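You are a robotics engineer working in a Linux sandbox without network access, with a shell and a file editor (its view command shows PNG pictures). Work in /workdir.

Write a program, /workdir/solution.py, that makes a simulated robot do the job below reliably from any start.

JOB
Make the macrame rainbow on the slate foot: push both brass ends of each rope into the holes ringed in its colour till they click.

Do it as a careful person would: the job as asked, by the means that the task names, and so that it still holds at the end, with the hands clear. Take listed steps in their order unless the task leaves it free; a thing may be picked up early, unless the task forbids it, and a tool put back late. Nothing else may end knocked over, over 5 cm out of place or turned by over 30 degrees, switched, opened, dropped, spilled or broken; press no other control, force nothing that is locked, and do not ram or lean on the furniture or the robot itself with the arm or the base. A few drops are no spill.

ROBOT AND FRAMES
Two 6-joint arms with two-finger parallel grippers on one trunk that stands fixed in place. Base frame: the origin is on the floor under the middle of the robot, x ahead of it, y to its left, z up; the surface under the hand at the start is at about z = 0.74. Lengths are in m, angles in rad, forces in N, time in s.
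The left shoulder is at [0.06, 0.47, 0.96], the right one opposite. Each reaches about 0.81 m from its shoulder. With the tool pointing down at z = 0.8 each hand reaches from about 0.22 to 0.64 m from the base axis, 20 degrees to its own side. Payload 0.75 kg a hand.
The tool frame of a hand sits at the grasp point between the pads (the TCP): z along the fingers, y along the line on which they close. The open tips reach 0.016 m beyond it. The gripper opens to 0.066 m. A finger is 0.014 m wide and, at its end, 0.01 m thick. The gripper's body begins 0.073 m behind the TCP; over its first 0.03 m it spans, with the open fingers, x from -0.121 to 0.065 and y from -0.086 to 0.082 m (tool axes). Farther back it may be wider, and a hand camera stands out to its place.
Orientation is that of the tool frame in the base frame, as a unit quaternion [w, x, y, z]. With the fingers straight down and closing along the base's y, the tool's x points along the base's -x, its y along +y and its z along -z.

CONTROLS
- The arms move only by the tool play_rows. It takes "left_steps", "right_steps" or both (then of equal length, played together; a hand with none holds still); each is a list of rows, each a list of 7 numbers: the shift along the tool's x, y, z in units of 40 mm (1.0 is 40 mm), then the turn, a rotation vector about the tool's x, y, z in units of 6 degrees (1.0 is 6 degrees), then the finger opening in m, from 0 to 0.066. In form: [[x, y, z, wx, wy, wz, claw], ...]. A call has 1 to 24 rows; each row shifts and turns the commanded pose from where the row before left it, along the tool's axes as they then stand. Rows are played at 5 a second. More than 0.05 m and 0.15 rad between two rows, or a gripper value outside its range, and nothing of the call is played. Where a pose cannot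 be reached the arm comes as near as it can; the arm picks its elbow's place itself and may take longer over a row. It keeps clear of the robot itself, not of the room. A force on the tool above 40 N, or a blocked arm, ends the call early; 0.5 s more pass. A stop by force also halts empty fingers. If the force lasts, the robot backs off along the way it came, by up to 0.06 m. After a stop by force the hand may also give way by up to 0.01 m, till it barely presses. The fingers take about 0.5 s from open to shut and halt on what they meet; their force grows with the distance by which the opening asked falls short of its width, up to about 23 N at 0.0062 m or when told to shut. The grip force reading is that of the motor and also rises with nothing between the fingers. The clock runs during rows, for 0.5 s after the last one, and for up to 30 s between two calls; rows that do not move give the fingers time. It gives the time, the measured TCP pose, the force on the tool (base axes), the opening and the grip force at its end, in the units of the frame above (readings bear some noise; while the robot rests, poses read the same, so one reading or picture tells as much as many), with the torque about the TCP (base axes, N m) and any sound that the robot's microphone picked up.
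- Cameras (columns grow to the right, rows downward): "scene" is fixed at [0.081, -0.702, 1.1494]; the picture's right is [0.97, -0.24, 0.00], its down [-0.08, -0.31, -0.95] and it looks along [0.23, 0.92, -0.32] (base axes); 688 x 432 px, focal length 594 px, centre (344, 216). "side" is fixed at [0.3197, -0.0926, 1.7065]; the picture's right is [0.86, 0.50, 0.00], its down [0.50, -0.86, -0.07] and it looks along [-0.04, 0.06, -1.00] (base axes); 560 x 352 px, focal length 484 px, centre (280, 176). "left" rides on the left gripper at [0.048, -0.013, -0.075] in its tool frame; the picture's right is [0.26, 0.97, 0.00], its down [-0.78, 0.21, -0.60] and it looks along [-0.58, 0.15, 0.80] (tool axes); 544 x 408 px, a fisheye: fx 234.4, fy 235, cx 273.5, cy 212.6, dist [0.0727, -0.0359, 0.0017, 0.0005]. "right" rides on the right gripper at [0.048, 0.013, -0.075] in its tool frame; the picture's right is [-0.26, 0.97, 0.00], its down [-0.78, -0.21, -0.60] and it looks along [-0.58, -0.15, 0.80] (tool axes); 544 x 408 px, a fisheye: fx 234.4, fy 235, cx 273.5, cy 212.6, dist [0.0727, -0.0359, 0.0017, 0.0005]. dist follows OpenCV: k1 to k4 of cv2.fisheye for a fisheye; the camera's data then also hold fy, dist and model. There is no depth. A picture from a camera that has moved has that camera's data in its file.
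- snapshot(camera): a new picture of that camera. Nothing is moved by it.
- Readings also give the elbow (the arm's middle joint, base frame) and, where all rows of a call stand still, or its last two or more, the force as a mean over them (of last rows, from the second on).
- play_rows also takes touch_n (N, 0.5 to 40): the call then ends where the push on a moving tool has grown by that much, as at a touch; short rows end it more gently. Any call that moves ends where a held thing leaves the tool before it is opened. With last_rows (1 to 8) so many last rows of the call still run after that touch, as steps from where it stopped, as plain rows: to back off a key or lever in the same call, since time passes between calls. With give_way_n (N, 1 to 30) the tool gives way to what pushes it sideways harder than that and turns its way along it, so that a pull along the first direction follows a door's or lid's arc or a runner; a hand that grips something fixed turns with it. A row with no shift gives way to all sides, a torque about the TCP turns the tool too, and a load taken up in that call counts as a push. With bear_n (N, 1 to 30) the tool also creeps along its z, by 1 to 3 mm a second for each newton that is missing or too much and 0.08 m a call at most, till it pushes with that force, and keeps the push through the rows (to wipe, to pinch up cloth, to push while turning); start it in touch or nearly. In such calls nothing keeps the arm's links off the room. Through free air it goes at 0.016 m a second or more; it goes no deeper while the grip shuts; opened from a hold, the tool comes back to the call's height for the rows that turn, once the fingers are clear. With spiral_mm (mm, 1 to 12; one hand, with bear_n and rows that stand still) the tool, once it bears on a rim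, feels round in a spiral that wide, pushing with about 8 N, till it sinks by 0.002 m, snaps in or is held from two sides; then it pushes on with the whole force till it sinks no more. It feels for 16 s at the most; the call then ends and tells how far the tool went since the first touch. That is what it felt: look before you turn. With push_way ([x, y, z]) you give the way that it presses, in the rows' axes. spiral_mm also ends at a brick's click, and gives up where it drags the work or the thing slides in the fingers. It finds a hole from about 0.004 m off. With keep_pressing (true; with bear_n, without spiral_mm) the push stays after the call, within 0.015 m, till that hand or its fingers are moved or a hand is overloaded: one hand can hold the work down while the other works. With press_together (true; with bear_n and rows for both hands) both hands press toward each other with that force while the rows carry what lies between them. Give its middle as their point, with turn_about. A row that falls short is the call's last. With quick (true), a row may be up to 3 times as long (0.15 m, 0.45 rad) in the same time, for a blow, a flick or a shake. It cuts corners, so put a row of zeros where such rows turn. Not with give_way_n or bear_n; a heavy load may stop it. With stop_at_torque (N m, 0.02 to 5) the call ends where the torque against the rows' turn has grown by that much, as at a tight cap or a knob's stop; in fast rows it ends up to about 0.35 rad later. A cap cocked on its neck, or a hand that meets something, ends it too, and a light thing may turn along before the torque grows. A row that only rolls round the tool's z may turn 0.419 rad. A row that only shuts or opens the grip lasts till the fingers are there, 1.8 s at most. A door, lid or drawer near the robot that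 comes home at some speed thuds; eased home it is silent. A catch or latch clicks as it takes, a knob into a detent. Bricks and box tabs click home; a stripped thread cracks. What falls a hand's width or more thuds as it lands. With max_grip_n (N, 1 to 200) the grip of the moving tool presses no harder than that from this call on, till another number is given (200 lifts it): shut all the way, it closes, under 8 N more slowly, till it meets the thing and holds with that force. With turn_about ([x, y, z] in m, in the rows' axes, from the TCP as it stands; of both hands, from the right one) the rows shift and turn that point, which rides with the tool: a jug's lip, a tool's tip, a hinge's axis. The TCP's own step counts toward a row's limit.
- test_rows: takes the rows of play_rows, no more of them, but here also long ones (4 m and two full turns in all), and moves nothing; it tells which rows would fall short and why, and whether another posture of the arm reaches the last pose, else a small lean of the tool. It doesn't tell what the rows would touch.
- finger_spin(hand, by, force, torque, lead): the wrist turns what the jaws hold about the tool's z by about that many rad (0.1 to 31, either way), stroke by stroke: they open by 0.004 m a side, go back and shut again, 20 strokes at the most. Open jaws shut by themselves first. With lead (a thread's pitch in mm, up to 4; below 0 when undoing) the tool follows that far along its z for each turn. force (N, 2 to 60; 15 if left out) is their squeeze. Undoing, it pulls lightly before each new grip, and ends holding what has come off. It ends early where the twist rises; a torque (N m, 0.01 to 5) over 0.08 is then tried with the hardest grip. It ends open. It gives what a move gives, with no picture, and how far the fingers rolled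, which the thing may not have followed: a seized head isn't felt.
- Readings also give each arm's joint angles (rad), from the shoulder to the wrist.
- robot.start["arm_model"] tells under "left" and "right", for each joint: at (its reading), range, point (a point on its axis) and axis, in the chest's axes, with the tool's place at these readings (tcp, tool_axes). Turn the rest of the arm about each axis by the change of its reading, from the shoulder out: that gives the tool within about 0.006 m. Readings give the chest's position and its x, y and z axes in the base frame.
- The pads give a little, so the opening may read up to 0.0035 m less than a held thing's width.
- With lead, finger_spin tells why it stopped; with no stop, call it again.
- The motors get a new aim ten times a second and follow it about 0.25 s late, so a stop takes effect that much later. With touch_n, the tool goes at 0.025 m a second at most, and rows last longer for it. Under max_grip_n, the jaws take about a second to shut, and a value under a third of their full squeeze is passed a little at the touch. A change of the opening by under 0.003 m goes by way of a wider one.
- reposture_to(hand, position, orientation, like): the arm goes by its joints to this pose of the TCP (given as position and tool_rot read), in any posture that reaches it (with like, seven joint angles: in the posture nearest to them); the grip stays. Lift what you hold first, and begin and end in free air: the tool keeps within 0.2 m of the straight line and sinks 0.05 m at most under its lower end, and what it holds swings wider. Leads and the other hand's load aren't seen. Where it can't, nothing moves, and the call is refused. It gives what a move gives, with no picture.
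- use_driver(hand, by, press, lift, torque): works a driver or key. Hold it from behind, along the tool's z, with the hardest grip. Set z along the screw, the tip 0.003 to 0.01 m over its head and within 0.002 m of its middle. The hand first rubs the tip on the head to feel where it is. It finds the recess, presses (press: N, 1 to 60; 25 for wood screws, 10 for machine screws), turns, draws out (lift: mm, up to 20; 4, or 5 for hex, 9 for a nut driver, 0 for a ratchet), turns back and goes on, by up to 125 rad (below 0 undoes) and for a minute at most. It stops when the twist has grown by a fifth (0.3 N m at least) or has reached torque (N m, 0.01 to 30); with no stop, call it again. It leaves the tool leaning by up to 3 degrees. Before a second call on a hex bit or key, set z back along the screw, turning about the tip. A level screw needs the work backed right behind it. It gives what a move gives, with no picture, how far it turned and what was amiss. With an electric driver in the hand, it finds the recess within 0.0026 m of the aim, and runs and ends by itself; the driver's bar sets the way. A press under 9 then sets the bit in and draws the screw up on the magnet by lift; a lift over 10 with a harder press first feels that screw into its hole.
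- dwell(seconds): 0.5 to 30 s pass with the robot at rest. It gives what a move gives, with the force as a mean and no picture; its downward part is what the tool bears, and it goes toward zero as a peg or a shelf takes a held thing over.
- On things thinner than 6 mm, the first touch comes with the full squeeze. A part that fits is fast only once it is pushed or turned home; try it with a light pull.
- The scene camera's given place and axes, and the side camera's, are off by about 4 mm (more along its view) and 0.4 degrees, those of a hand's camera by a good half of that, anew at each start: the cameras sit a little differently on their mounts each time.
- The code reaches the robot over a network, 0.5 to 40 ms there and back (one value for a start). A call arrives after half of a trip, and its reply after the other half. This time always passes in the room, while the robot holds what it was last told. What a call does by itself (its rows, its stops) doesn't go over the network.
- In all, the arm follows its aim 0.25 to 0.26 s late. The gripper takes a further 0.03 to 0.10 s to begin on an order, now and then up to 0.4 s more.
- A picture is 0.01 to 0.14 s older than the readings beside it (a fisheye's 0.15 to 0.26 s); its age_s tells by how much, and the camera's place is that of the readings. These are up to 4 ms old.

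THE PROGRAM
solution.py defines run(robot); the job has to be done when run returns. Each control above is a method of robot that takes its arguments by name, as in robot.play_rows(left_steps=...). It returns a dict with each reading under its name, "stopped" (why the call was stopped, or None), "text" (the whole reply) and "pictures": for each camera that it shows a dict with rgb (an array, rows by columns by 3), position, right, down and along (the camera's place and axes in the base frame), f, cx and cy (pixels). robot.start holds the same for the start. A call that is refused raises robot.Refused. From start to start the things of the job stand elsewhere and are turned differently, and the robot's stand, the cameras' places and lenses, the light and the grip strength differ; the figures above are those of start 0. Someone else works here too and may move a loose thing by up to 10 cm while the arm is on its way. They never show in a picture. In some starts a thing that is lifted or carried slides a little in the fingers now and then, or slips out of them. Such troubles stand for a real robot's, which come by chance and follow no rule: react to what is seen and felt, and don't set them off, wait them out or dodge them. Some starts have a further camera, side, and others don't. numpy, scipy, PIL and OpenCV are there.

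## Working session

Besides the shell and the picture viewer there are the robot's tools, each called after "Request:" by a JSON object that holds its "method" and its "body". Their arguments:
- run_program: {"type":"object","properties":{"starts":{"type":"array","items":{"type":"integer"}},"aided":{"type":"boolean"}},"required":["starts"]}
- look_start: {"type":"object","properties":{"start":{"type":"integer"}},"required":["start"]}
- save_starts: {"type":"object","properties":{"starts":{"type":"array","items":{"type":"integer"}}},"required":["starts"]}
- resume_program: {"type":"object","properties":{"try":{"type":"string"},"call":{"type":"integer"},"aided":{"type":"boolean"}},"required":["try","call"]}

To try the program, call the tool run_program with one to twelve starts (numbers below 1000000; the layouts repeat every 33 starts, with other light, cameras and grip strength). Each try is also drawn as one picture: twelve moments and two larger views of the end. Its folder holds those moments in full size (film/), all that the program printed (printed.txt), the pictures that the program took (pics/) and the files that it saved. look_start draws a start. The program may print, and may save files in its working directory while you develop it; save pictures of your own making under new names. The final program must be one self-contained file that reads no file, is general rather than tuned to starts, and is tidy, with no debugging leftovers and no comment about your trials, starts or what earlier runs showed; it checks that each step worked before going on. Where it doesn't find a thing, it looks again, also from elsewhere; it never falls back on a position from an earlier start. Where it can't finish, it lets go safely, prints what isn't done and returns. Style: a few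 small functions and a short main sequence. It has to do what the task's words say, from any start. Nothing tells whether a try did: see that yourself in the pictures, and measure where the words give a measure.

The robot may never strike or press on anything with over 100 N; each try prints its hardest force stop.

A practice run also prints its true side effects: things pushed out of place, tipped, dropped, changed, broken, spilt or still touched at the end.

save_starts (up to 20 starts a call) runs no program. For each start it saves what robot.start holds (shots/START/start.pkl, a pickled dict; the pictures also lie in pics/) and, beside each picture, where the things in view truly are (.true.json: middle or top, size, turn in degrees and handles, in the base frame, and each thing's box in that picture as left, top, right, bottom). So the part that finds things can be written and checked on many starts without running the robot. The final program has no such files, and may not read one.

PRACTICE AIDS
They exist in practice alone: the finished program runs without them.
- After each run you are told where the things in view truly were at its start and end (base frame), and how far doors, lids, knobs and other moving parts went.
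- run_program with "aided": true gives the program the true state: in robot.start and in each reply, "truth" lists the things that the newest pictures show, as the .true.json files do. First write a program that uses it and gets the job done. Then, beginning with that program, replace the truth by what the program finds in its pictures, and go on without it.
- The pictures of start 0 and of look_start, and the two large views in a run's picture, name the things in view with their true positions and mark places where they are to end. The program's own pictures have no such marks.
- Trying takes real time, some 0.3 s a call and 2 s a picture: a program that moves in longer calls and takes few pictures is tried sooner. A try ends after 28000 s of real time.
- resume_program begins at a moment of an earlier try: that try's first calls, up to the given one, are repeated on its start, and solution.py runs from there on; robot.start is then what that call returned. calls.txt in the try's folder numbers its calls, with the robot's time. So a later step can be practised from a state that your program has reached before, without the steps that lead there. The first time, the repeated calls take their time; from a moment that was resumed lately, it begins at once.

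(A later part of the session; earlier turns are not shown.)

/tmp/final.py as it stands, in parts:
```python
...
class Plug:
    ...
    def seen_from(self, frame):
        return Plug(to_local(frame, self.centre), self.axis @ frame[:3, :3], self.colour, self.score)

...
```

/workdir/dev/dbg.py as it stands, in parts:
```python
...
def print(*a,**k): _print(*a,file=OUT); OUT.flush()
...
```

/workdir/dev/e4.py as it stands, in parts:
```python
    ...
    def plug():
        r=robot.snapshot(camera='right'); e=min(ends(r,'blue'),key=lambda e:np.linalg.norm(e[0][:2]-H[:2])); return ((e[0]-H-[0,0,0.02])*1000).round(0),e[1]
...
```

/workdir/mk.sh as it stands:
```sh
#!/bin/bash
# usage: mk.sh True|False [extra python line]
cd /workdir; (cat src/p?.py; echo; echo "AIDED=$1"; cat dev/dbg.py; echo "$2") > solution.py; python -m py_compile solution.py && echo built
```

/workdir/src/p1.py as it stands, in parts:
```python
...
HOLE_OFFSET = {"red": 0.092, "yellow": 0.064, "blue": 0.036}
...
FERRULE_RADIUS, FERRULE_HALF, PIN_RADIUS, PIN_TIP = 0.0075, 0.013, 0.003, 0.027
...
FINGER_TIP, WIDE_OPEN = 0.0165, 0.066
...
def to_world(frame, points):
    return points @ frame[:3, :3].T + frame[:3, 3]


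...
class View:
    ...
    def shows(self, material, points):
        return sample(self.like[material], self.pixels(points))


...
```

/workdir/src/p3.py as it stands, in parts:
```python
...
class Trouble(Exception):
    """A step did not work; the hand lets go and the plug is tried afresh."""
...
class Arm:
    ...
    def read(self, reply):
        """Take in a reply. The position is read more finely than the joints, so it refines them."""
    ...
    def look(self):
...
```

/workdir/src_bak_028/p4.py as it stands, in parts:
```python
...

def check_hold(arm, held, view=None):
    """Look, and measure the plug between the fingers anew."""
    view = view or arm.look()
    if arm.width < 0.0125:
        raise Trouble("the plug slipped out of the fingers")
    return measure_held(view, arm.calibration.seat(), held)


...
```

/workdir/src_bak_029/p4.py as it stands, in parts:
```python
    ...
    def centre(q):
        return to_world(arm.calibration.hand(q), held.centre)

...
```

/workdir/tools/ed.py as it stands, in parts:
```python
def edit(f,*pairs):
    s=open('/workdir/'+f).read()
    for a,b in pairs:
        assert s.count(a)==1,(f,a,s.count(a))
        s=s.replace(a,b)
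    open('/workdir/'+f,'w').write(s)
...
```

```bash
cd /workdir; sed -n 1,340p src/p4.py
```

```text
# ---------------------------------------------------------------- planning

HELD_OPENING, RELEASE_OPENING, APPROACH = 0.015, 0.019, 0.06
MOST_FAILURES, MOST_REGRIPS = 14, 5
DOUBTFUL = 0.55  # a plug that scores less is often something else
# Ways to set the jaws: opening and offset, then the cost of a rope under either finger and of the way itself.
# A finger that hugs the ferrule slides down into the groove beside it and wedges a neighbour aside.
JAWS = {(0.029, 0): ((300, 300), 0), (0.02, 0): ((120, 120), 0.25),
        (0.021, 0.0035): ((50, 300), 0.2), (0.021, -0.0035): ((300, 50), 0.2)}
SLANTED_JAWS = {(0.038, 0): ((300, 300), 0.4)}
Grasp = collections.namedtuple("Grasp", "cost plug tool opening wrist")


def ideal_hold(angle):
    """A plug in the tool frame, gripped behind the ferrule's middle, its pin at an angle to the fingers."""
    axis = np.array([np.sin(angle), 0, np.cos(angle)])
    return Plug(np.array([0.002, 0, 0.01]) + 0.0025 * axis, axis)


def holding(plug, sideways, held):
    """The tool pose that puts the held plug in another's place, the fingers closing along `sideways`."""
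    return plug.frame(sideways) @ np.linalg.inv(held.frame(Y))


def drawn_back(tool, distance=APPROACH):
    return tool @ pose(-distance * Z)


def over_hole(hole, heading, held, height):
    return holding(Plug(hole + (height + PIN_TIP) * Z, -Z), turn(Z * heading) @ Y, held)


def headings(arm, hole, held):
    """The directions from which the hand can put the held plug in a hole, the best first."""
    options = []
    for off_square in np.radians(np.arange(-40, 41, 4)):
        heading = arm.calibration.x[-1] + off_square
        tools = [over_hole(hole, heading, held, height) for height in (-0.014, 0.02)]
        if arm.choose_wrist(tools):
            gap = arm.room.clearance(tools, HELD_OPENING)
            stretch = np.linalg.norm(to_world(tools[0], -HAND * Z) - SHOULDER)
            if gap > 0.0005:
                options.append((abs(off_square) + 200 * max(0.004 - gap, 0) + 30 * max(stretch - 0.575, 0), heading))
    return [heading for _, heading in sorted(options)]


def grasps(arm, plug, ropes, angles, slant=0):
    """Ways to grip a plug, the best first: deep, with room for the hand, and with no rope under the fingers.

    With a slant the jaws do not stand square to the plug; they turn it as they shut.
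    """
    cells = np.vstack([*ropes.values(), np.zeros(3)])
    others = cKDTree(cells[plug.distance(cells, 0.03) > 0.0115])
    plug = Plug(plug.centre, turn(Z * slant) @ plug.axis, plug.colour, plug.score)
    across = plug.frame(unit(np.cross(plug.axis, (0.1, 0.2, 1))))[:3, :3]
    options = []
    for (opening, aside), (fear, toll) in (SLANTED_JAWS if slant else JAWS).items():
        fingers, fear = np.array([finger_points(opening, side) for side in (-1, 1)]), np.array(fear)
        toll += 1.2 * (opening < 0.025 and not plug.colour)  # a piece of rope is gripped without a close look
        toll += 0.8 * (aside != 0 and plug.centre[2] > TABLE + 0.015)  # a hugging finger pushes a standing plug away
        toll += 3 * (0 < plug.score < DOUBTFUL)
        for angle, roll in np.radians(grid(angles, np.arange(0, 360, 5))):
            tool = holding(plug, across @ (np.cos(roll), np.sin(roll), 0), ideal_hold(angle)) @ pose(aside * Y)
            shallow = max(TABLE + 0.0005 - to_world(tool, fingers)[..., 2].min(), 0) / max(-tool[2, 2], 0.15)
            way_in = [drawn_back(tool, shallow + back) for back in (0, 0.015, 0.035, APPROACH)]
            if tool[2, 2] > -0.15 or shallow > 0.0045 or not (wrist := arm.choose_wrist(way_in)):
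                continue
            tips, body = (np.concatenate([to_world(t, points) for t in way_in], -2) for points in (fingers, HAND_BODY))
            gap = min(arm.room.gaps(np.vstack(tips))[1].min(), np.min(arm.room.gaps(body)) - 0.006)
            if gap > 0.001 and not arm.room.behind_arch(tool):
                on_tips, on_body = (np.maximum(0.005 - others.query(points, distance_upper_bound=0.01)[0], 0)
                                    for points in (tips, body))
                cost = (300 * shallow + 8 * (shallow > 0) * tool[2, 1] ** 2 + 150 * max(0.008 - gap, 0)
                        + fear @ (on_tips.max(1) + on_tips.sum(1) / 50) + 60 * on_body.max()
                        + 80 * max(-arm.room.from_arches(body, 2), 0)
                        + np.radians(max(angles)) - angle + toll + 1.5 * arm.room.repetition(way_in[0]))
                options.append(Grasp(cost, plug, way_in[0], opening, wrist))
    return sorted(options, key=lambda grasp: grasp.cost)


def leash_path(arm, start, end, held, rise):
    """Joint angles between two postures that lead the held plug on a level line and turn it little, or None.

    Where a seated plug stands in the way, the line bows out to the front.
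    """
    path = [start, *joint_stops(start, end, min(0.3, 0.4 * np.abs(end - start).max()))]
    places = np.linspace(*(to_world(arm.calibration.hand(q), held.centre) for q in (start, end)), len(path))
    places[:, 2] = places[:, 2].max() + rise
    gaps = arm.room.gaps(np.linspace(places[0], places[-1], 30))[1]
    if gaps.min() < min(gaps[0] - 0.001, FERRULE_RADIUS + 0.005):
        places -= 0.03 * np.outer(np.sin(np.linspace(0, np.pi, len(path))), arm.calibration.foot()[:3, 0])
    path = [arm.calibration.bring(q, held.centre, place) for q, place in zip(path, places)]
    if any(q is None for q in path):
        return None
    tools = [arm.calibration.hand(q) for q in path]
    turns = [np.linalg.norm(twist_between(*pair)[3:]) for pair in [(tools[0], tools[-1]), *zip(tools, tools[1:])]]
    winds_rope = sum(turns[1:]) > min(turns[0] + 0.7, 2.1)
    return None if winds_rope or arm.room.clearance(tools, HELD_OPENING) < 0.002 else path


def plan_leash(arm, start, held):
    """For a plug whose rope is already fast: the way to its hole and the heading there, or None."""
    hole = arm.room.hole(held.colour, -min(arm.room.seated[held.colour]))
    for heading in headings(arm, hole, held)[:5]:
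        tools = [over_hole(hole, heading, held, height) for height in (0.012, -0.014)]
        ends = [arm.calibration.joints_for(tools[0], wrist) for wrist in (1, -1) if arm.choose_wrist(tools, [wrist])]
        for end in sorted(ends, key=lambda q: np.abs(q - start).max()):
            for rise in (0.008, 0.025, 0.05):
                if (path := leash_path(arm, start, end, held, rise)) is not None:
                    return path, heading
    return None


def plan_grasp(arm, plugs, ropes):
    """The best grasp of any of these plugs, or None; a second end must also get to its hole."""
    options = [grasp for plug in plugs for grasp in grasps(arm, plug, ropes, (46, 54, 62))[:20]]
    for grasp in sorted(options, key=lambda grasp: grasp.cost - 3 * grasp.plug.score):
        if not arm.room.seated[grasp.plug.colour]:
            return grasp
        held = grasp.plug.seen_from(grasp.tool)
        held.centre[1] = 0
        for wrist in (grasp.wrist, -grasp.wrist):
            if (arm.choose_wrist([drawn_back(grasp.tool), grasp.tool], [wrist])
                    and plan_leash(arm, arm.calibration.joints_for(grasp.tool, wrist), held)):
                return grasp._replace(wrist=wrist)
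    return None


def first_that_drags(arm, options, shift, lift=0):
    """The first of these grasps from which the hand can rise and make this shift, and the poses it then passes."""
    for grasp in options:
        way = [shifted(grasp.tool, step) for step in ((shift[2] + lift) * Z, shift + lift * Z, shift)]
        passed = [grasp.tool, *np.linspace(way[0], way[1], 8), way[2]]
        wrist = arm.choose_wrist([drawn_back(grasp.tool), *passed, drawn_back(way[2])])
        if wrist and arm.room.clearance(passed[1:], grasp.opening) > 0.004:
            return grasp._replace(wrist=wrist), way if lift else way[:2]
    return None


def hidden_ends(room, views, colour, cells):
    """Where the loose end of a fast rope may hang unseen: under the leg that comes down away from its holes."""
    x, y, z = to_local(room.calibration.foot(), cells).T
    leg = cells[(np.hypot(x, abs(y) - HOLE_OFFSET[colour]) > 0.02) & (abs(z - 0.03) < 0.015)]
    leg = leg[(room.gaps(leg)[1] > 0.015) & (sum(view.shows(colour, leg) for view in views) > 2.1)]
    if len(leg) < 10:
        return []
    thickest = max(cKDTree(leg).query_ball_point(leg, 0.018), key=len)
    return [Plug(leg[thickest].mean(0) - 0.035 * Z, -Z, colour, DOUBTFUL)]


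def plan_rehang(arm, plugs, ropes):
    """Where to grip a rope that is fast at one end, and how to shift its other end to the front of the foot."""
    for plug in sorted(plugs, key=lambda plug: -plug.score):
        pieces = [Plug(plug.centre - back * plug.axis, plug.axis) for back in (0, 0.03, 0.045)]
        options = [grasp for piece in pieces for grasp in grasps(arm, piece, ropes, (30, 50, 70, 90, 110))[:8]]
        shift = to_world(arm.calibration.foot(), -(0.03 + HOLE_OFFSET[plug.colour] / 2) * X) - plug.centre
        shift[2] = max(FOOT_TOP - plug.tip()[2], 0) + 0.008
        if drag := first_that_drags(arm, sorted(options, key=lambda grasp: grasp.cost), shift):
            return drag
    return None


def rope_pieces(cells, plugs):
    """The ends and short pieces of a rope on the table, each facing both ways, in the form of plugs."""
    lines = [(plug.centre[:2], plug.axis[:2]) for plug in plugs]
    for near in sorted(cKDTree(cells).query_ball_point(cells, 0.015), key=len, reverse=True):
        centre = cells[near, :2].mean(0)
        if len(near) > 20 and all(np.linalg.norm(centre - other) > 0.025 for other, _ in lines):
            lines.append((centre, np.linalg.svd(cells[near, :2] - centre)[2][0]))
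    return [Plug(np.r_[centre, TABLE + FERRULE_RADIUS], np.r_[way * axis, 0])
            for centre, axis in lines for way in (1, -1)]


def plan_drag(arm, colour, plugs, ropes, lift=0):
    """Where to grip a lying rope and how to shift it into the open, lifted so far on the way; or None.

    The shift goes partly sideways and the grip leads it, which draws the two ends apart.
    A rope that reaches under the platform is drawn well out, or it would slide off the table's edge there.
    """
    lying = arm.room.lying_part(ropes[colour])
    whole = np.vstack([lying[::10], *((plug.centre, plug.tip()) for plug in plugs)])
    if len(whole) < 2:
        return None
    sideways = np.r_[np.linalg.svd(whole[:, :2] - whole[:, :2].mean(0), full_matrices=False)[2][1], 0]
    cells = np.vstack(list(ropes.values()))
    others = cKDTree(np.vstack([cells[cKDTree(whole).query(cells)[0] > 0.018], np.zeros(3)]))
    outward = 0.15 if whole[:, 0].min() < PLATFORM_EDGE + 0.025 else -1

    def crowding(shift):
        way = [whole + share * shift for share in (0, 0.25, 0.5, 0.75, 1)]
        gaps = [arm.room.gaps(points)[1].min() for points in way]
        apart = np.array([others.query(points)[0] for points in way])
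        outside = np.maximum((0.3, -0.42) - way[-1].min(0)[:2], 0) + np.maximum(way[-1].max(0)[:2] - (0.44, 0.08), 0)
        return (0.15 * np.linalg.norm(shift) + outside.sum() + max(0.04 - abs(shift @ sideways), 0)
                + max(0.05 - gaps[-1], 0) + 10 * max(min(gaps[0], 0.02) - min(gaps), 0)
                + 3 * max(0.04 - apart[-1].min(), 0) + np.mean(apart[1:] < 0.015) + 2 * max(outward - shift[0], 0))

    shifts = grid(np.arange(-0.2, 0.21, 0.02), np.arange(-0.32, 0.3, 0.02), [0])
    pieces = rope_pieces(lying[lying[:, 2] < TABLE + 0.013], plugs)
    options = [grasp for piece in pieces for slant in (0, -0.55, 0.55)
               for grasp in grasps(arm, piece, ropes, (60, 75, 90), slant)[:2]]
    shortest = np.clip(0.04 * len(arm.room.tried), 0.045, 0.22)  # where short shifts did not help, go farther
    for shift in sorted(shifts[np.linalg.norm(shifts, axis=1) > shortest], key=crowding)[:200]:
        lead = 4 * unit(shift) + 10 * sideways * np.sign(shift @ sideways)
        options.sort(key=lambda grasp: grasp.cost - grasp.plug.centre @ lead)
        if drag := first_that_drags(arm, options, shift + 0.008 * Z, lift):
            return drag
    return None


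# ---------------------------------------------------------------- the steps

# Ways to look at a rope: the hand's heading and tilt in degrees, and the camera's distance.
LYING_SIGHTS = ((60, 20, 0.24), (0, -18, 0.24), (70, -25, 0.24))
STANDING_SIGHTS = ((40, 40, 0.24), (0, 0, 0.3), (-15, 40, 0.24), (10, 60, 0.22))


def survey_foot(arm):
    """Find the foot and the card beside it."""
    views = []
    for x, y, heading, tilt in ((0.48, -0.08, 0, 12), (0.48, -0.2, 10, 25), (0.5, 0.05, 30, 30), (0.4, -0.1, 0, 0)):
        views += arm.views_of((x, y, TABLE), [(heading, tilt, 0.33)])
        if arm.calibration.foot_known():
            beside = to_world(arm.calibration.foot(), 0.18 * Y - 0.03 * X)
            arm.room.card = find_card(views + arm.views_of(beside, [(0, 42, 0.32), (20, 20, 0.3), (90, 20, 0.3)]))
            return
    raise Trouble("the foot was not found")


def survey_rope(arm, colour, attempt):
    """Views that show where a rope's loose ends are, roughly, and that place; it varies with the attempt."""
    if arm.room.seated[colour]:
        front, along = ((1, 0.3), (0.4, -1), (0.4, 1.2))[attempt % 3]
        side = min(arm.room.seated[colour])
        return [], to_world(arm.calibration.foot(), HOLE_OFFSET[colour] * (along * side * Y - front * X))
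    x = (0.28, 0.33, 0.25)[attempt % 3]
    views = [view for y in (-0.05, -0.2, -0.35) for view in arm.views_of((x, y, TABLE), [(0, 0, 0.38)])]
    lying = arm.room.lying_part(find_ropes(views)[colour])
    return views, lying.mean(0) if len(lying) else to_world(arm.calibration.foot(), -0.03 * X)


def loose_ends(room, views, colour):
    plugs = [plug for plug in find_plugs(views, colour, 0.3 if room.seated[colour] else 0.5)
             if np.all(room.gaps(np.array([plug.centre, plug.tip()]))[1] > (0.003, -0.004))]
    return [plug for plug in plugs if plug.score > plugs[0].score - 0.15][:2 - len(room.seated[colour])]


def find_ends(arm, colour, attempt):
    """A rope's loose ends and the views that show them; doubtful ones are looked at from closer by."""
    views, target = survey_rope(arm, colour, attempt)
    sights = np.array(STANDING_SIGHTS if arm.room.seated[colour] else LYING_SIGHTS) + ((0, 25, -20)[attempt % 3], 0, 0)
    views += arm.views_of(target, sights)
    if not views:
        raise Trouble("the rope cannot be looked at")
    plugs = loose_ends(arm.room, views, colour)
    if plugs and plugs[0].score < 0.75:
        views += arm.views_of(np.mean([plug.centre for plug in plugs], 0), sights[-2:] + (20, 0, -0.05))
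        plugs = loose_ends(arm.room, views, colour)
    return plugs, views


def close_on(arm, tool, opening, plug=None):
    """Move in along the fingers, which may just meet the table, and shut them. A plug is sighted on the way."""
    arm.opening = opening
    arm.settle(drawn_back(tool, 0.022), 0.0015)
    if plug:
        tool = shifted(tool, sidestep(arm.look(), plug, tool[:3, 1]))
        arm.settle(drawn_back(tool, 0.022), 0.001)
    with contextlib.suppress(Trouble):  # it may stop a little short
        arm.glide(tool, 0.006)
    arm.relax()
    if np.linalg.norm(arm.tool[:3, 3] - tool[:3, 3]) > 0.007:
        raise Trouble("something is in the fingers' way")
    arm.grip(0)
    if not (0.0125 < arm.width < 0.0165 if plug else 0.006 < arm.width):
        raise Trouble("the fingers closed on nothing, or on the wrong thing")


def drag_clear(arm, grasp, way):
    """Grip a rope, lead it through these poses of the hand and let go."""
    arm.room.tried.append(grasp.tool)
    arm.swing(drawn_back(grasp.tool), grasp.wrist)
    close_on(arm, grasp.tool, grasp.opening)
    for tool in way:
        arm.glide(tool, 0.01)
    let_go(arm)


def pick_up(arm, grasp, views, fussy):
    """Look at the plug once more from close by and grip it. Returns it in the tool frame."""
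    arm.room.tried.append(grasp.tool)
    arm.swing(drawn_back(grasp.tool), grasp.wrist)
    close = arm.look()
    plug = refine_plug(views + [close], grasp.plug, 0.002)
    if score_plug([close], plug) < 0.45 or np.linalg.norm(plug.centre - grasp.plug.centre) > 0.008:
        if fussy:
            raise Trouble("the plug is hidden, or not where it was seen")
        plug = grasp.plug
    tool = holding(plug, grasp.tool[:3, 1], grasp.plug.seen_from(grasp.tool))
    tool[2, 3] += max(TABLE + 0.0005 - to_world(tool, hand_points(grasp.opening))[:, 2].min(), 0)
    close_on(arm, tool, grasp.opening, plug)
    held = check_hold(arm, plug.seen_from(arm.tool))
    if fussy and held.centre[2] > FINGER_TIP + 0.001:
        raise Trouble("the grip is too shallow")
    return held


def check_hold(arm, held):
    """Look, and measure the plug between the fingers anew."""
    view = arm.look()
    if arm.width < 0.0125:
        raise Trouble("the plug slipped out of the fingers")
    seen = measure_held(view, arm.calibration.seat(), held)
    if seen.score < 0.4:
        slid = measure_held(view, arm.calibration.seat(), held, (-0.02, -0.015, -0.01, 0.009))
        seen = slid if slid.score > 0.5 else seen
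    return seen


def plan_landing(arm, hole, heading, held, side):
    """How to let a hanging rope down in front of its hole: the joint angles from above down to there."""
    offset, axes, options = HOLE_OFFSET[held.colour], arm.calibration.foot()[:3, :3], []
    for share, aside, wrist in grid([1, 0.8, 0.6, 0.4], np.arange(0, 0.1, 0.02), [1, -1]):
        front = hole - axes @ (share * (0.05 + offset), side * aside, 0)
        down = [over_hole(front, heading, held, height) for height in np.linspace(0.04 + 2 * offset, 0.02, 5)]
        way_in = strides(down[-1], over_hole(hole, heading, held, 0.008), 0.02)
        path = [arm.calibration.joints_for(tool, wrist) for tool in down]
        if all(q is not None for q in path) and arm.choose_wrist([down[-1], way_in[-1]], [wrist]):
            tight = max(0.008 - arm.room.clearance([*down, *way_in[:-1]], HELD_OPENING), 0)
            travel = np.abs(np.diff([arm.q, *path], axis=0)).max(1) @ (0.3, 1, 1, 1, 1)
            options.append((30 * tight + 0.15 * (1 - share) + aside + 0.01 * travel, path))
    return min(options, key=lambda option: option[0])[1] if options else None


def carry_first(arm, held, side):
    """Bring a plug upright to its hole, low from the front, so that the other end trails in front of the foot."""
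    for heading in headings(arm, arm.room.hole(held.colour, side), held):
        if path := plan_landing(arm, arm.room.hole(held.colour, side), heading, held, side):
```

```bash
cd /workdir; sed -n 340,650p src/p4.py; cat tools/t70.py
```

```text
        if path := plan_landing(arm, arm.room.hole(held.colour, side), heading, held, side):
            break
    else:
        raise Trouble("the hole is out of reach")
    arm.swing(arm.calibration.hand(path[0]), np.sign(path[0][4]), least_height=arm.tool[2, 3])
    arm.follow(path[1:])
    held = check_hold(arm, held)
    hole = arm.room.hole(held.colour, side)
    front = (to_world(arm.tool, held.tip()) - hole) * (1, 1, 0)
    for share in (0.7, 0):
        arm.glide(over_hole(hole + share * front, heading, held, 0.008), 0.012)
    return heading


def carry_second(arm, held):
    plan = plan_leash(arm, arm.q, held)
    if plan is None:
        raise Trouble("no way to the hole")
    arm.follow(plan[0])
    return plan[1]


def pin_depth(arm, held):
    return FOOT_TOP - to_world(arm.tool, held.tip())[2]


def enter_hole(arm, held, side, heading, probe):
    """Hover over the hole, a little beyond or short of it by `probe`, and lower the pin gently."""
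    for look in range(5):
        goal = over_hole(arm.room.hole(held.colour, side) + probe * turn(Z * heading) @ X, heading, held, 0.003)
        miss = to_world(arm.tool, held.tip()) - to_world(goal, held.tip())
        if look == 4 or np.linalg.norm(miss * (1, 1, 0.4)) < 0.0012:
            break
        arm.settle(goal)
        held = steadied(held, check_hold(arm, held))
    for depth in (0.003, 0.006, 0.009, 0.009):
        arm.glide(shifted(goal, -depth * Z), 0.003)
    return held


def steadied(held, seen):
    """The mean of two measurements of the held plug, unless it has slid between them."""
    if abs((seen.tip() - held.tip()) @ X) > 0.002:
        return seen
    return Plug((held.centre + seen.centre) / 2, held.axis + seen.axis, held.colour, seen.score)


def push(arm, held, start, force, rock=(0, 0)):
    """Bear on the plug while tipping it by so many degrees about its pin. Returns whether it pays to go on.

    The wrist yields outwards, which would wedge the pin, so the push leans back against the drift from `start`.
    """
    outward = np.cross(held.axis, Y)
    drift = (to_local(start, to_world(arm.tool, held.centre)) - held.centre) @ outward
    way = unit(held.axis - np.clip(0.2 + drift / 0.006, -0.2, 0.6) * outward)
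    rows = np.c_[np.zeros((4, 3)), np.outer([1, 1, 1, 0], rock[0] * Y + rock[1] * outward) / 18, np.zeros(4)]
    reply = arm.robot.play_rows(right_steps=rows.tolist(), bear_n=force, give_way_n=1, push_way=way.tolist(),
                                turn_about=(held.tip() - 0.006 * held.axis).tolist())
    return not (arm.read(reply)["stopped"] or arm.clicked or arm.width < 0.0125)


def press(arm, held):
    """Push the pin down ever harder till it clicks, rocking it if it sticks.

    The depth tells when to give up: too little and it has missed the hole, too much and it slides in the fingers.
    """
    start, circle = arm.tool, np.array([(1, 0), (0, 1), (-1, 0), (0, -1)])
    rocks = np.diff(np.vstack([np.zeros((6, 2)), 2 * circle, 4 * circle, (0, 0)]), axis=0)
    for force, rock in zip([4, 8, 12, 15] + [18] * 3 + [21] * 6 + [24], rocks):
        if not push(arm, held, start, force, rock) or force > 15 and not 0.0055 < pin_depth(arm, held) < 0.016:
            break
    if arm.clicked and arm.width > 0.0125:
        push(arm, held, start, 15)
    arm.calibration.doubt_foot(0.002)
    arm.relax()


def resists_pull(arm):
    pulled = shifted(arm.tool, 0.007 * Z)
    arm.glide(pulled, 0.004)
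    short = pulled[2, 3] - arm.tool[2, 3]
    arm.relax()
    return short > 0.0035


def latches(arm, held):
    """Press a plug that stands in its hole. Returns whether it clicked and then bore a light pull."""
    press(arm, held)
    if arm.width < 0.0125 and not arm.clicked:
        raise Trouble("the plug slipped out of the fingers")
    return arm.clicked and resists_pull(arm)


def leave_standing(arm):
    """Let go of a plug that sticks in its hole short of the click, to take a fresh hold of it later."""
    arm.relax()
    let_go(arm)
    raise Trouble("the pin sticks in its hole")


def withdraw(arm, held):
    """Lift the pin clear of the foot, pulling too lightly to lift the foot with it. Returns the plug as held."""
    arm.relax()
    asked = arm.tool[2, 3]
    while pin_depth(arm, held) > -0.004:
        if asked - arm.tool[2, 3] > 0.011:
            leave_standing(arm)
        arm.glide(shifted(arm.tool, 0.005 * Z), 0.003)
        asked += 0.005
    held = check_hold(arm, held)
    arm.clicked = False
    return held


def leave_seated(arm, colour, side):
    arm.room.mark_seated(colour, side)
    let_go(arm)


def push_home(arm, held, side, heading):
    """Put the pin in its hole and press it home; where it misses the hole, try a little to either side."""
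    for misses, probe in enumerate((-0.0015, 0.0005, -0.0037, -0.0005, -0.0025, 0.003, -0.006)):
        home = over_hole(arm.room.hole(held.colour, side), heading, held, -0.014)
        if arm.room.clearance([home], HELD_OPENING) < -0.001:
            raise Trouble("the plug has slid too far between the fingers")
        arm.room.unsure = (held.colour, side)
        held = enter_hole(arm, held, side, heading, probe)
        if pin_depth(arm, held) > 0.003 or misses > 2:  # the rope's other end may be propping the hand up
            if latches(arm, held):
                return leave_seated(arm, held.colour, side)
            held = check_hold(arm, held)
            if pin_depth(arm, held) > 0.005:
                leave_standing(arm)
        held = withdraw(arm, held)
    raise Trouble("the pin did not go home")


def press_again(arm, colour, side):
    """Take a fresh hold of a plug that stands in its hole, each time from another side; press it or set it in anew."""
    plug, held = Plug(arm.room.hole(colour, side) + (FERRULE_HALF + 0.005) * Z, -Z, colour), ideal_hold(np.radians(54))
    held.colour = colour
    for heading in np.roll(headings(arm, arm.room.hole(colour, side), held), -3 * (arm.room.regrips - 1)):
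        tool = holding(plug, turn(Z * heading) @ Y, held)
        if wrist := arm.choose_wrist([drawn_back(tool), tool]):
            arm.swing(drawn_back(tool), wrist)
            arm.look()
            inward = -0.0015 * side * arm.calibration.foot()[:3, 1]  # away from the neighbour already seated
            tool[:2, 3] += (arm.room.hole(colour, side) + inward - plug.centre)[:2]
            close_on(arm, tool, 0.022)
            if latches(arm, held):
                return leave_seated(arm, colour, side)
            return push_home(arm, withdraw(arm, held), side, heading)
    raise Trouble("the hole is out of reach")


def let_go(arm):
    """Open a little, back away, and open wide. Where there is no room behind, the hand goes more upwards."""
    arm.grip(min(max(RELEASE_OPENING, arm.width + 0.004, arm.opening), WIDE_OPEN))
    arm.glide(drawn_back(arm.tool, 0.035), 0.008)
    retreats = [shifted(drawn_back(arm.tool, back), (0.07 - back) * Z) for back in (0.05, 0.025, 0)]
    arm.glide(max(retreats, key=lambda tool: min(arm.room.clearance([tool], arm.opening), 0.01)))
    arm.grip(WIDE_OPEN)


def set_down(arm):
    """Lower what the hand holds to the table, clear of the foot."""
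    points = np.vstack([hand_points(RELEASE_OPENING), ideal_hold(np.radians(54)).tip()])
    for back in np.arange(0, 0.15, 0.02):
        above_table = shifted(arm.tool, -back * arm.calibration.foot()[:3, 0])
        drop = arm.room.gaps(to_world(above_table, points))[0].min() - 0.008
        if drop < 0.01 or all(arm.room.gaps(to_world(above_table, points) - share * drop * Z)[1].min() > 0.008
                              for share in (0, 0.5, 1)):
            break
    if drop >= 0.01:
        for tool in (shifted(arm.tool, 0.015 * Z), shifted(above_table, 0.015 * Z), shifted(above_table, -drop * Z)):
            arm.glide(tool, 0.01)


def recover(arm):
    """After a step went wrong: take the load off the hand, put down what it holds and let go."""
    for step in (Arm.relax, set_down, let_go, let_go):
        if arm.opening < WIDE_OPEN and (step is not set_down or arm.opening < 0.006 < arm.width and not arm.clicked):
            with contextlib.suppress(Trouble, arm.robot.Refused):
                step(arm)


def rope_in_the_way(room, colour, plugs, views, ropes):
    """Another loose rope that lies across this loose one, or against one of these plugs; or None."""
    lying = room.lying_part(ropes[colour])
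    for other in (c for c, sides in room.seated.items() if c != colour and not sides):
        if not room.seated[colour] and len(lying) and lies_across(views, colour, other, lying):
            return other
        for plug in plugs:
            distances = plug.distance(room.on_open_table(ropes[other], 0.05))
            if np.sum((distances > 0.012) & (distances < 0.03)) > 25:
                return other
    return None


def choose_grasp(arm, colour, attempt):
    """A grasp of a loose end, the views, and the side of its hole. If the end is hard to get at, a rope is shifted.

    A rope that crosses itself untwists if the end of its lower leg goes in first.
    """
    fast = arm.room.seated[colour]
    for good_enough in (3, np.inf) if fast else (1.2, 2, np.inf):
        ends, views = find_ends(arm, colour, attempt)
        ropes = find_ropes(views)
        plugs = ends if fast or attempt > 7 else lower_ends(views, ends, ropes)
        grasp, drag = plan_grasp(arm, plugs, ropes), None
        to_free = plugs if attempt % 3 < 2 and (len(plugs) < len(ends) or fast and arm.room.tried) else []
        if good_enough < np.inf and (other := rope_in_the_way(arm.room, colour, to_free, views, ropes)):
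            its_plugs, its_views = find_ends(arm, other, attempt)
            drag = plan_drag(arm, other, its_plugs, find_ropes(its_views), lift=0 if fast else 0.08)
        if not drag and (grasp.cost if grasp else 99) > good_enough:
            drag = (plan_rehang(arm, plugs + hidden_ends(arm.room, views, colour, ropes[colour]), ropes) if fast
                    else plan_drag(arm, colour, plugs, ropes))
        if not drag:
            break
        drag_clear(arm, *drag)
    if grasp is None:
        raise Trouble("no loose end can be gripped")
    if fast:
        return grasp, views, -min(fast)
    path = follow_rope(grasp.plug, ends, ropes)
    return grasp, views, -1 if bends_left(path, ropes[colour]) else 1  # the rope must arch towards its other hole


def plug_one_end(arm, colour, attempt):
    arm.clicked, arm.room.regrips = False, 0
    grasp, views, side = choose_grasp(arm, colour, attempt)
    held = pick_up(arm, grasp, views, fussy=attempt % 3 < 2)
    if arm.room.seated[colour]:
        heading = carry_second(arm, held)
    else:
        arm.glide(shifted(arm.tool, 0.04 * Z), 0.01)
        held = check_hold(arm, held)
        arm.rise(1.0)
        heading = carry_first(arm, held, side)
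    push_home(arm, check_hold(arm, held), side, heading)


def survey_holes(arm):
    """Look at the foot. Returns the holes, as colour and side, seen with their plug in them, and those seen empty."""
    views = arm.views_of(arm.calibration.foot()[:3, 3], [(20, 45, 0.26), (-10, 45, 0.26)])
    if not views:
        raise Trouble("the foot cannot be looked at")
    stub, rim = grid([0], [-0.003, 0, 0.003], [-0.003, 0, 0.003]), grid([-0.007, 0.007], [-0.007, 0.007], [0])
    filled, empty = set(), set()
    for view, colour, side in itertools.product(views, HOLE_OFFSET, (-1, 1)):
        ring, brass, rope = (view.shows(material, arm.room.hole(colour, side) + points).mean() for material, points
                             in ((colour, rim), ("yellow", stub + 0.018 * Z), (colour, stub + 0.035 * Z)))
        if min(brass, rope) > 0.3:
            filled.add((colour, side))
        elif ring > 0.5 and brass < 0.2:
            empty.add((colour, side))
    return filled, empty - filled


def inspect(arm):
    """Press home an end that was left standing in its hole, and strike off one that has left a finished arch."""
    room, (filled, empty) = arm.room, survey_holes(arm)
    if room.unsure in filled and room.regrips < MOST_REGRIPS:
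        room.regrips += 1
        press_again(arm, *room.unsure)
    elif room.unsure in filled:
        room.mark_seated(*room.unsure, clicked=arm.clicked)
    elif room.unsure in empty:
        room.unsure = None
    for colour, side in empty:
        if len(room.seated[colour]) == 2:
            room.seated[colour].remove(side)
            raise Trouble(f"an end of the {colour} rope has come out")


def next_job(room, failures):
    """The outermost rope that still has an end to plug in, with the number of its ends seated; or None."""
    jobs = [(colour, len(sides)) for colour, sides in room.seated.items() if len(sides) < 2]
    return next((job for job in jobs if failures[job] < MOST_FAILURES), None)


def run(robot):
    park_left_hand(robot)
    arm = Arm(robot)
    arm.look()
    home, failures = arm.tool, collections.Counter()
    while job := next_job(arm.room, failures):
        try:
            if arm.room.card is None:
                survey_foot(arm)
            if arm.room.unsure:
                inspect(arm)
            if job == next_job(arm.room, failures):
                plug_one_end(arm, job[0], failures[job])
            if len(arm.room.seated[job[0]]) == 2:
                inspect(arm)
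        except (Trouble, robot.Refused) as trouble:
            print(f"{job[0]} rope: {trouble}")
            failures[job] += 1
            recover(arm)
    with contextlib.suppress(Trouble, robot.Refused):
        arm.swing(home, 1)
    for colour, sides in arm.room.seated.items():
        if len(sides) < 2:
            print(f"Not done: {2 - len(sides)} end(s) of the {colour} rope are not plugged in.")
    for colour, _ in arm.room.unclicked:
        print(f"Not done: an end of the {colour} rope stands in its hole but has not clicked.")
exec(open('/workdir/tools/common.py').read())
import re
from multiprocessing import Pool
def one(run):
    L=load(run); o=[]; colour=None
    for line in open(f'/workdir/runs/{run}/trace.txt'):
        m=re.search(r'loose_ends (\w+)',line)
        if m: c=m[1]
        if 'plan_grasp cost' in line: colour=c
        m=re.search(r'v(\d+)\] pick_up held',line)
        if m:
            l=L[int(m[1])]; v=mkview(l); p=Plug(*l['held'])
            pts=to_world(l['tool'],p.centre-np.outer([0.016,0.019,0.022,0.025],p.axis))
            s={k:v.shows(k,pts).mean() for k in (*HOLE_OFFSET,'anything')}
            o.append((round(float(s[colour]),2),round(float(max(s[k] for k in HOLE_OFFSET if k!=colour)),2),round(float(s['anything']),2),colour,run,int(m[1])))
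    return o
R=sum(Pool(2).map(one,sys.argv[1:],1),[]); print(len(R))
for c in HOLE_OFFSET: print(c,np.percentile([r[0] for r in R if r[3]==c],[0,1,5,50]),np.percentile([r[1] for r in R if r[3]==c],[50,95,99,100]))
print(*sorted(R,key=lambda r:r[0]-r[1])[:14],sep='\n')
```

```bash
cd /workdir; time python tools/t70.py $(for r in $(ls runs | awk -F_ '$1>=57'); do [ -f runs/$r/log.pkl ] && echo $r; done)
```

```text
430
red [0.76  0.796 0.99  1.   ] [0.01  0.01  0.122 0.2  ]
yellow [1. 1. 1. 1.] [0. 0. 0. 0.]
blue [0.32  0.48  0.686 0.91 ] [0.01 0.01 0.01 0.01]
(0.32, 0.01, 1.0, 'blue', '060_start637', 89)
(0.46, 0.01, 1.0, 'blue', '062_start637', 85)
(0.52, 0.01, 1.0, 'blue', '059_start553', 84)
(0.55, 0.01, 1.0, 'blue', '063_start604', 118)
(0.76, 0.2, 1.0, 'red', '058_start269', 68)
(0.6, 0.01, 1.0, 'blue', '060_start594', 103)
(0.64, 0.01, 1.0, 'blue', '062_start604', 87)
(0.8, 0.14, 1.0, 'red', '057_start455', 46)
(0.68, 0.01, 1.0, 'blue', '060_start596', 67)
(0.69, 0.01, 1.0, 'blue', '060_start594', 92)
(0.79, 0.11, 1.0, 'red', '063_start602', 75)
(0.71, 0.01, 1.0, 'blue', '058_start273', 71)
(0.71, 0.01, 1.0, 'blue', '060_start604', 104)
(0.72, 0.01, 1.0, 'blue', '058_start269', 152)
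real	0m20.287s
user	0m37.511s
sys	0m1.626s
```

```bash
cd /workdir; cat dev/dbg.py; cat tools/trouble.sh tools/brief.sh; cat tools/ed.py
```

```text
# ======== debugging (never in the final program)
import pickle,time,traceback,sys
np.set_printoptions(precision=4,suppress=True,linewidth=200)
LOG=[]; G={'stop':None}; OUT=open('trace.txt','w')
_print=print
def print(*a,**k): _print(*a,file=OUT); OUT.flush()
class Done(BaseException): pass
class Spy:
    def __init__(s,robot): s.r=robot; s.start=robot.start; s.Refused=robot.Refused; s.t=0; s.n=0; s.truth=robot.start.get('truth')
    def __getattr__(s,k):
        f=getattr(s.r,k)
        def g(**kw):
            try: r=f(**kw)
            except s.Refused as e: print('   [%d] REFUSED'%s.n,k,e); raise
            s.n+=1; s.t=r.get('time_s',s.t)
            if k=='snapshot': s.truth=r.get('truth')
            ex={a:b for a,b in r.items() if b and not a.startswith(('left','right_','chest','right j','text','head','time','truth','pict','stops so'))}
            if 'bear_n' in kw: print('   [%d] bear F %s z %.4f'%(s.n,r['right_ft_force'],r['right_position'][2]))
            if ex: print('   [%d %.1f %s]'%(s.n,s.t,k),str(ex)[:200])
            return r
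        return g
def say(*a): r=G['robot']; print('[%d %.0fs v%d]'%(r.n,r.t,len(LOG)-1),*a)
_read=Arm.read
def read(s,r): s.force=np.array(r['right_ft_force']); return _read(s,r)
Arm.read=read
_sight=Calibration.sight_foot
def sight(s,v): v.rings=_sight(s,v); return v.rings
Calibration.sight_foot=sight
_look=Arm.look
def look(s):
    G['arm']=s; before=s.calibration.x[18:].copy()
    v=_look(s); c=s.calibration
    v.truth=s.robot.truth; v.index=len(LOG)
    cam=dict(v.picture); cam['rgb']=cv2.imencode('.png',cam['rgb'])[1]
    LOG.append(dict(cam=cam,pose=v.pose,seat=c.seat(),op=s.width,foot=c.foot(),card=s.room.card,truth=s.robot.truth,q=s.q,tool=s.tool,rings=getattr(v,'rings',0),call=s.robot.n,t=s.robot.t,x=c.x.copy(),seated={k:set(x) for k,x in s.room.seated.items()},fn=[f.name for f in traceback.extract_stack()[-5:-1]]))
    if before[0] and np.linalg.norm(before[:2]-c.x[18:20])>0.012: say('FOOT MOVED',before,c.x[18:])
    for t in v.truth or []:
        if 'slate' in t['name']: G['foot']=t
    return v
Arm.look=look
def trace(name,after):
    f=globals()[name]
    def g(*a,**k):
        t=time.time(); r=f(*a,**k); m=after(r,*a)
        if m is not None: say(name,m,'(%.1fs)'%(time.time()-t))
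        G['n']=G.get('n',0)+(name=='recover')
        if G['n']>=G.get('max',3) or G['stop'] and G['stop'](name): raise Done
        return r
    globals()[name]=g
def onfoot(p): return to_local(G['arm'].calibration.foot(),p)
def mm(p): return (np.asarray(p)*1000).round(1)
def _hold(r,arm,held,*a):
    LOG[-1].update(held=(r.centre,r.axis),guess=(held.centre,held.axis))
    tip=onfoot(to_world(arm.tool,r.tip()))
    return 'c %s ang %.1f yaw %.1f fit %.2f tip %s rings %s F %s w %.4f'%(mm(r.centre),np.degrees(np.arctan2(r.axis[0],r.axis[2])),np.degrees(r.axis[1]),r.score,mm(tip),LOG[-1]['rings'],arm.force.round(0),arm.width)
trace('check_hold',_hold)
def _ends(r,room,views,colour):
    LOG[-1]['survey']=[v.index for v in views]
    return colour+' '+' '.join('%.2f@%s%s'%(p.score,mm(p.centre).round(),p.axis.round(1)) for p in r)
trace('loose_ends',_ends)
def _g(g): return 'cost %.2f at %s (foot %s) ax %s z %s op %.3f'%(g.cost,mm(g.plug.centre).round(),mm(onfoot(g.plug.centre)).round(),g.plug.axis.round(2),g.tool[:3,2].round(2),g.opening)+' y%.1f'%(1000*g.plug.seen_from(g.tool).centre[1])
trace('plan_grasp',lambda r,*a:'none' if r is None else _g(r)+' wrist %d'%r.wrist)
trace('plan_drag',lambda r,*a:'none' if r is None else _g(r[0])+' wrist %d shift %s n%d'%(r[0].wrist,mm(r[1][-1][:3,3]-r[0].tool[:3,3]),len(r[1])))
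trace('plan_rehang',lambda r,*a:'none' if r is None else _g(r[0])+' wrist %d shift %s'%(r[0].wrist,mm(r[1][-1][:3,3]-r[0].tool[:3,3])))
trace('sidestep',lambda r,v,p,s:'%.1f score %.2f'%(1000*r@s,score_plug([v],p)))
trace('rope_in_the_way',lambda r,*a:r)
trace('withdraw',lambda r,arm,held:'depth %.1f'%(1000*pin_depth(arm,r)))
trace('press_again',lambda r,*a:'OK')
trace('bends_left',lambda r,*a:str(r))
trace('crosses_on_top',lambda r,*a:r or None)
trace('drag_clear',lambda r,*a:'done')
trace('pick_up',lambda r,arm,*a:'held %s ang %.0f fit %.2f w %.4f'%(mm(r.centre),np.degrees(np.arctan2(r.axis[0],r.axis[2])),r.score,arm.width))
trace('survey_foot',lambda r,arm:'foot %s card %s'%(arm.calibration.x[18:],None if arm.room.card is None else arm.room.card[:2,[3,0]].T.round(2).tolist()))
trace('carry_first',lambda r,arm,held,side:'heading %.0f side %d'%(np.degrees(r-arm.calibration.x[-1]),side))
trace('carry_second',lambda r,arm,*a:'heading %.0f'%(np.degrees(r-arm.calibration.x[-1])))
trace('push_home',lambda r,*a:'OK')
trace('recover',lambda r,arm:'opening %.3f'%arm.width)
trace('inspect',lambda r,arm:arm.room.seated)
trace('press',lambda r,arm,held:'%s depth %.1f'%(arm.clicked,1000*pin_depth(arm,held)))
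trace('resists_pull',lambda r,arm:None if r else 'NOT HELD')
trace('enter_hole',lambda r,arm,h,s,hd,p:'probe %.1f depth %.1f tip %s'%(p*1000,1000*pin_depth(arm,r),mm(onfoot(to_world(arm.tool,r.tip())))))
def mtrace(name):
    f=getattr(Arm,name)
    def g(s,tool,*a,**k):
        r=f(s,tool,*a,**k); d=twist_between(tool,s.tool)
        if traceback.extract_stack()[-2].name!='settle': say('    ',name,'miss',mm(s.tool[:3,3]-tool[:3,3]),np.degrees(d[3:]).round(1),'F',s.force.round(0))
        return r
    setattr(Arm,name,g)
mtrace('glide'); mtrace('settle')
trace('refine_plug',lambda r,views,p,*a:'moved %s score %.2f close %.2f'%(mm(r.centre-p.centre),r.score,score_plug(views[-1:],r)) if traceback.extract_stack()[-3].name=='pick_up' else None)
_clear=Arm.path_is_clear
def clear(s,stops,room,give):
    r=_clear(s,stops,room,give)
    if r and room<0.02: say('tight route',room,give)
    return r
Arm.path_is_clear=clear
_run=run
def run(robot):
    G['robot']=Spy(robot)
    try: _run(G['robot'])
    except Done: pass
    except Exception: traceback.print_exc(file=OUT)
    finally:
        pickle.dump(LOG,open('log.pkl','wb')); print('RSS',__import__('resource').getrusage(0).ru_maxrss//1024); print('SEATED',G['arm'].room.seated); _print('SEATED',G['arm'].room.seated); OUT.close()
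#!/bin/bash
# troubles of runs, each with the view number that follows
for r in "$@"; do echo "#### $r"; grep -A3 "rope: \|Error\|Not done" /workdir/runs/$r/trace.txt | grep "rope: \|Error\|Not done\|recover" | sed -e 's/ recover.*//; s/ rope:/:/' | tr '\n' ' ' | cut -c1-900; echo; done
#!/bin/bash
# key events of runs
for r in "$@"; do echo "#### $r"; grep -v "^$\|glide\|settle\|check_hold\|push_home OK\|survey_foot\|snap\|bear F" /workdir/runs/$r/trace.txt | sed -e 's/ ([0-9.]*s)$//; s/\[ /[/g; s/\. / /g; s/\.\]/]/g' | tr -s ' ' | cut -c1-170; done
def edit(f,*pairs):
    s=open('/workdir/'+f).read()
    for a,b in pairs:
        assert s.count(a)==1,(f,a,s.count(a))
        s=s.replace(a,b)
    open('/workdir/'+f,'w').write(s)
def between(f,a,b,new):
    s=open('/workdir/'+f).read(); i=s.index(a); j=s.index(b,i+1) if b else len(s)
    open('/workdir/'+f,'w').write(s[:i]+new+s[j:])
```

```bash
cd /workdir; rm -rf src_bak_064; cp -r src src_bak_064; python - <<'E'
exec(open('/workdir/tools/ed.py').read())
edit('src/p4.py',
('''    held = check_hold(arm, plug.seen_from(arm.tool))
    if fussy and held.centre[2] > FINGER_TIP + 0.001:
''','''    close = arm.look()
    held = check_hold(arm, plug.seen_from(arm.tool), close)
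    behind = to_world(arm.tool, held.centre - np.outer(FERRULE_HALF + np.linspace(0.003, 0.012, 4), held.axis))
    shown = {colour: close.shows(colour, behind).mean() for colour in HOLE_OFFSET}
    if max(shown.values()) > shown[held.colour] + 0.3:
        raise Trouble("the plug belongs to another rope")
    if fussy and held.centre[2] > FINGER_TIP + 0.001:
'''),
('''def check_hold(arm, held):
    """Look, and measure the plug between the fingers anew."""
    view = arm.look()
''','''def check_hold(arm, held, view=None):
    """Measure the plug between the fingers anew, in this view or a fresh one."""
    view = view or arm.look()
'''))
E
./mk.sh True "G['max']=20"; python -c "
print([(n,n%33) for n in range(700,800) if n%33 in (26,10,3,22,5,25,28,4,17,13,16,19)])"
```

```text
built
[(703, 10), (706, 13), (709, 16), (710, 17), (712, 19), (715, 22), (718, 25), (719, 26), (721, 28), (729, 3), (730, 4), (731, 5), (736, 10), (739, 13), (742, 16), (743, 17), (745, 19), (748, 22), (751, 25), (752, 26), (754, 28), (762, 3), (763, 4), (764, 5), (769, 10), (772, 13), (775, 16), (776, 17), (778, 19), (781, 22), (784, 25), (785, 26), (787, 28), (795, 3), (796, 4), (797, 5)]
```

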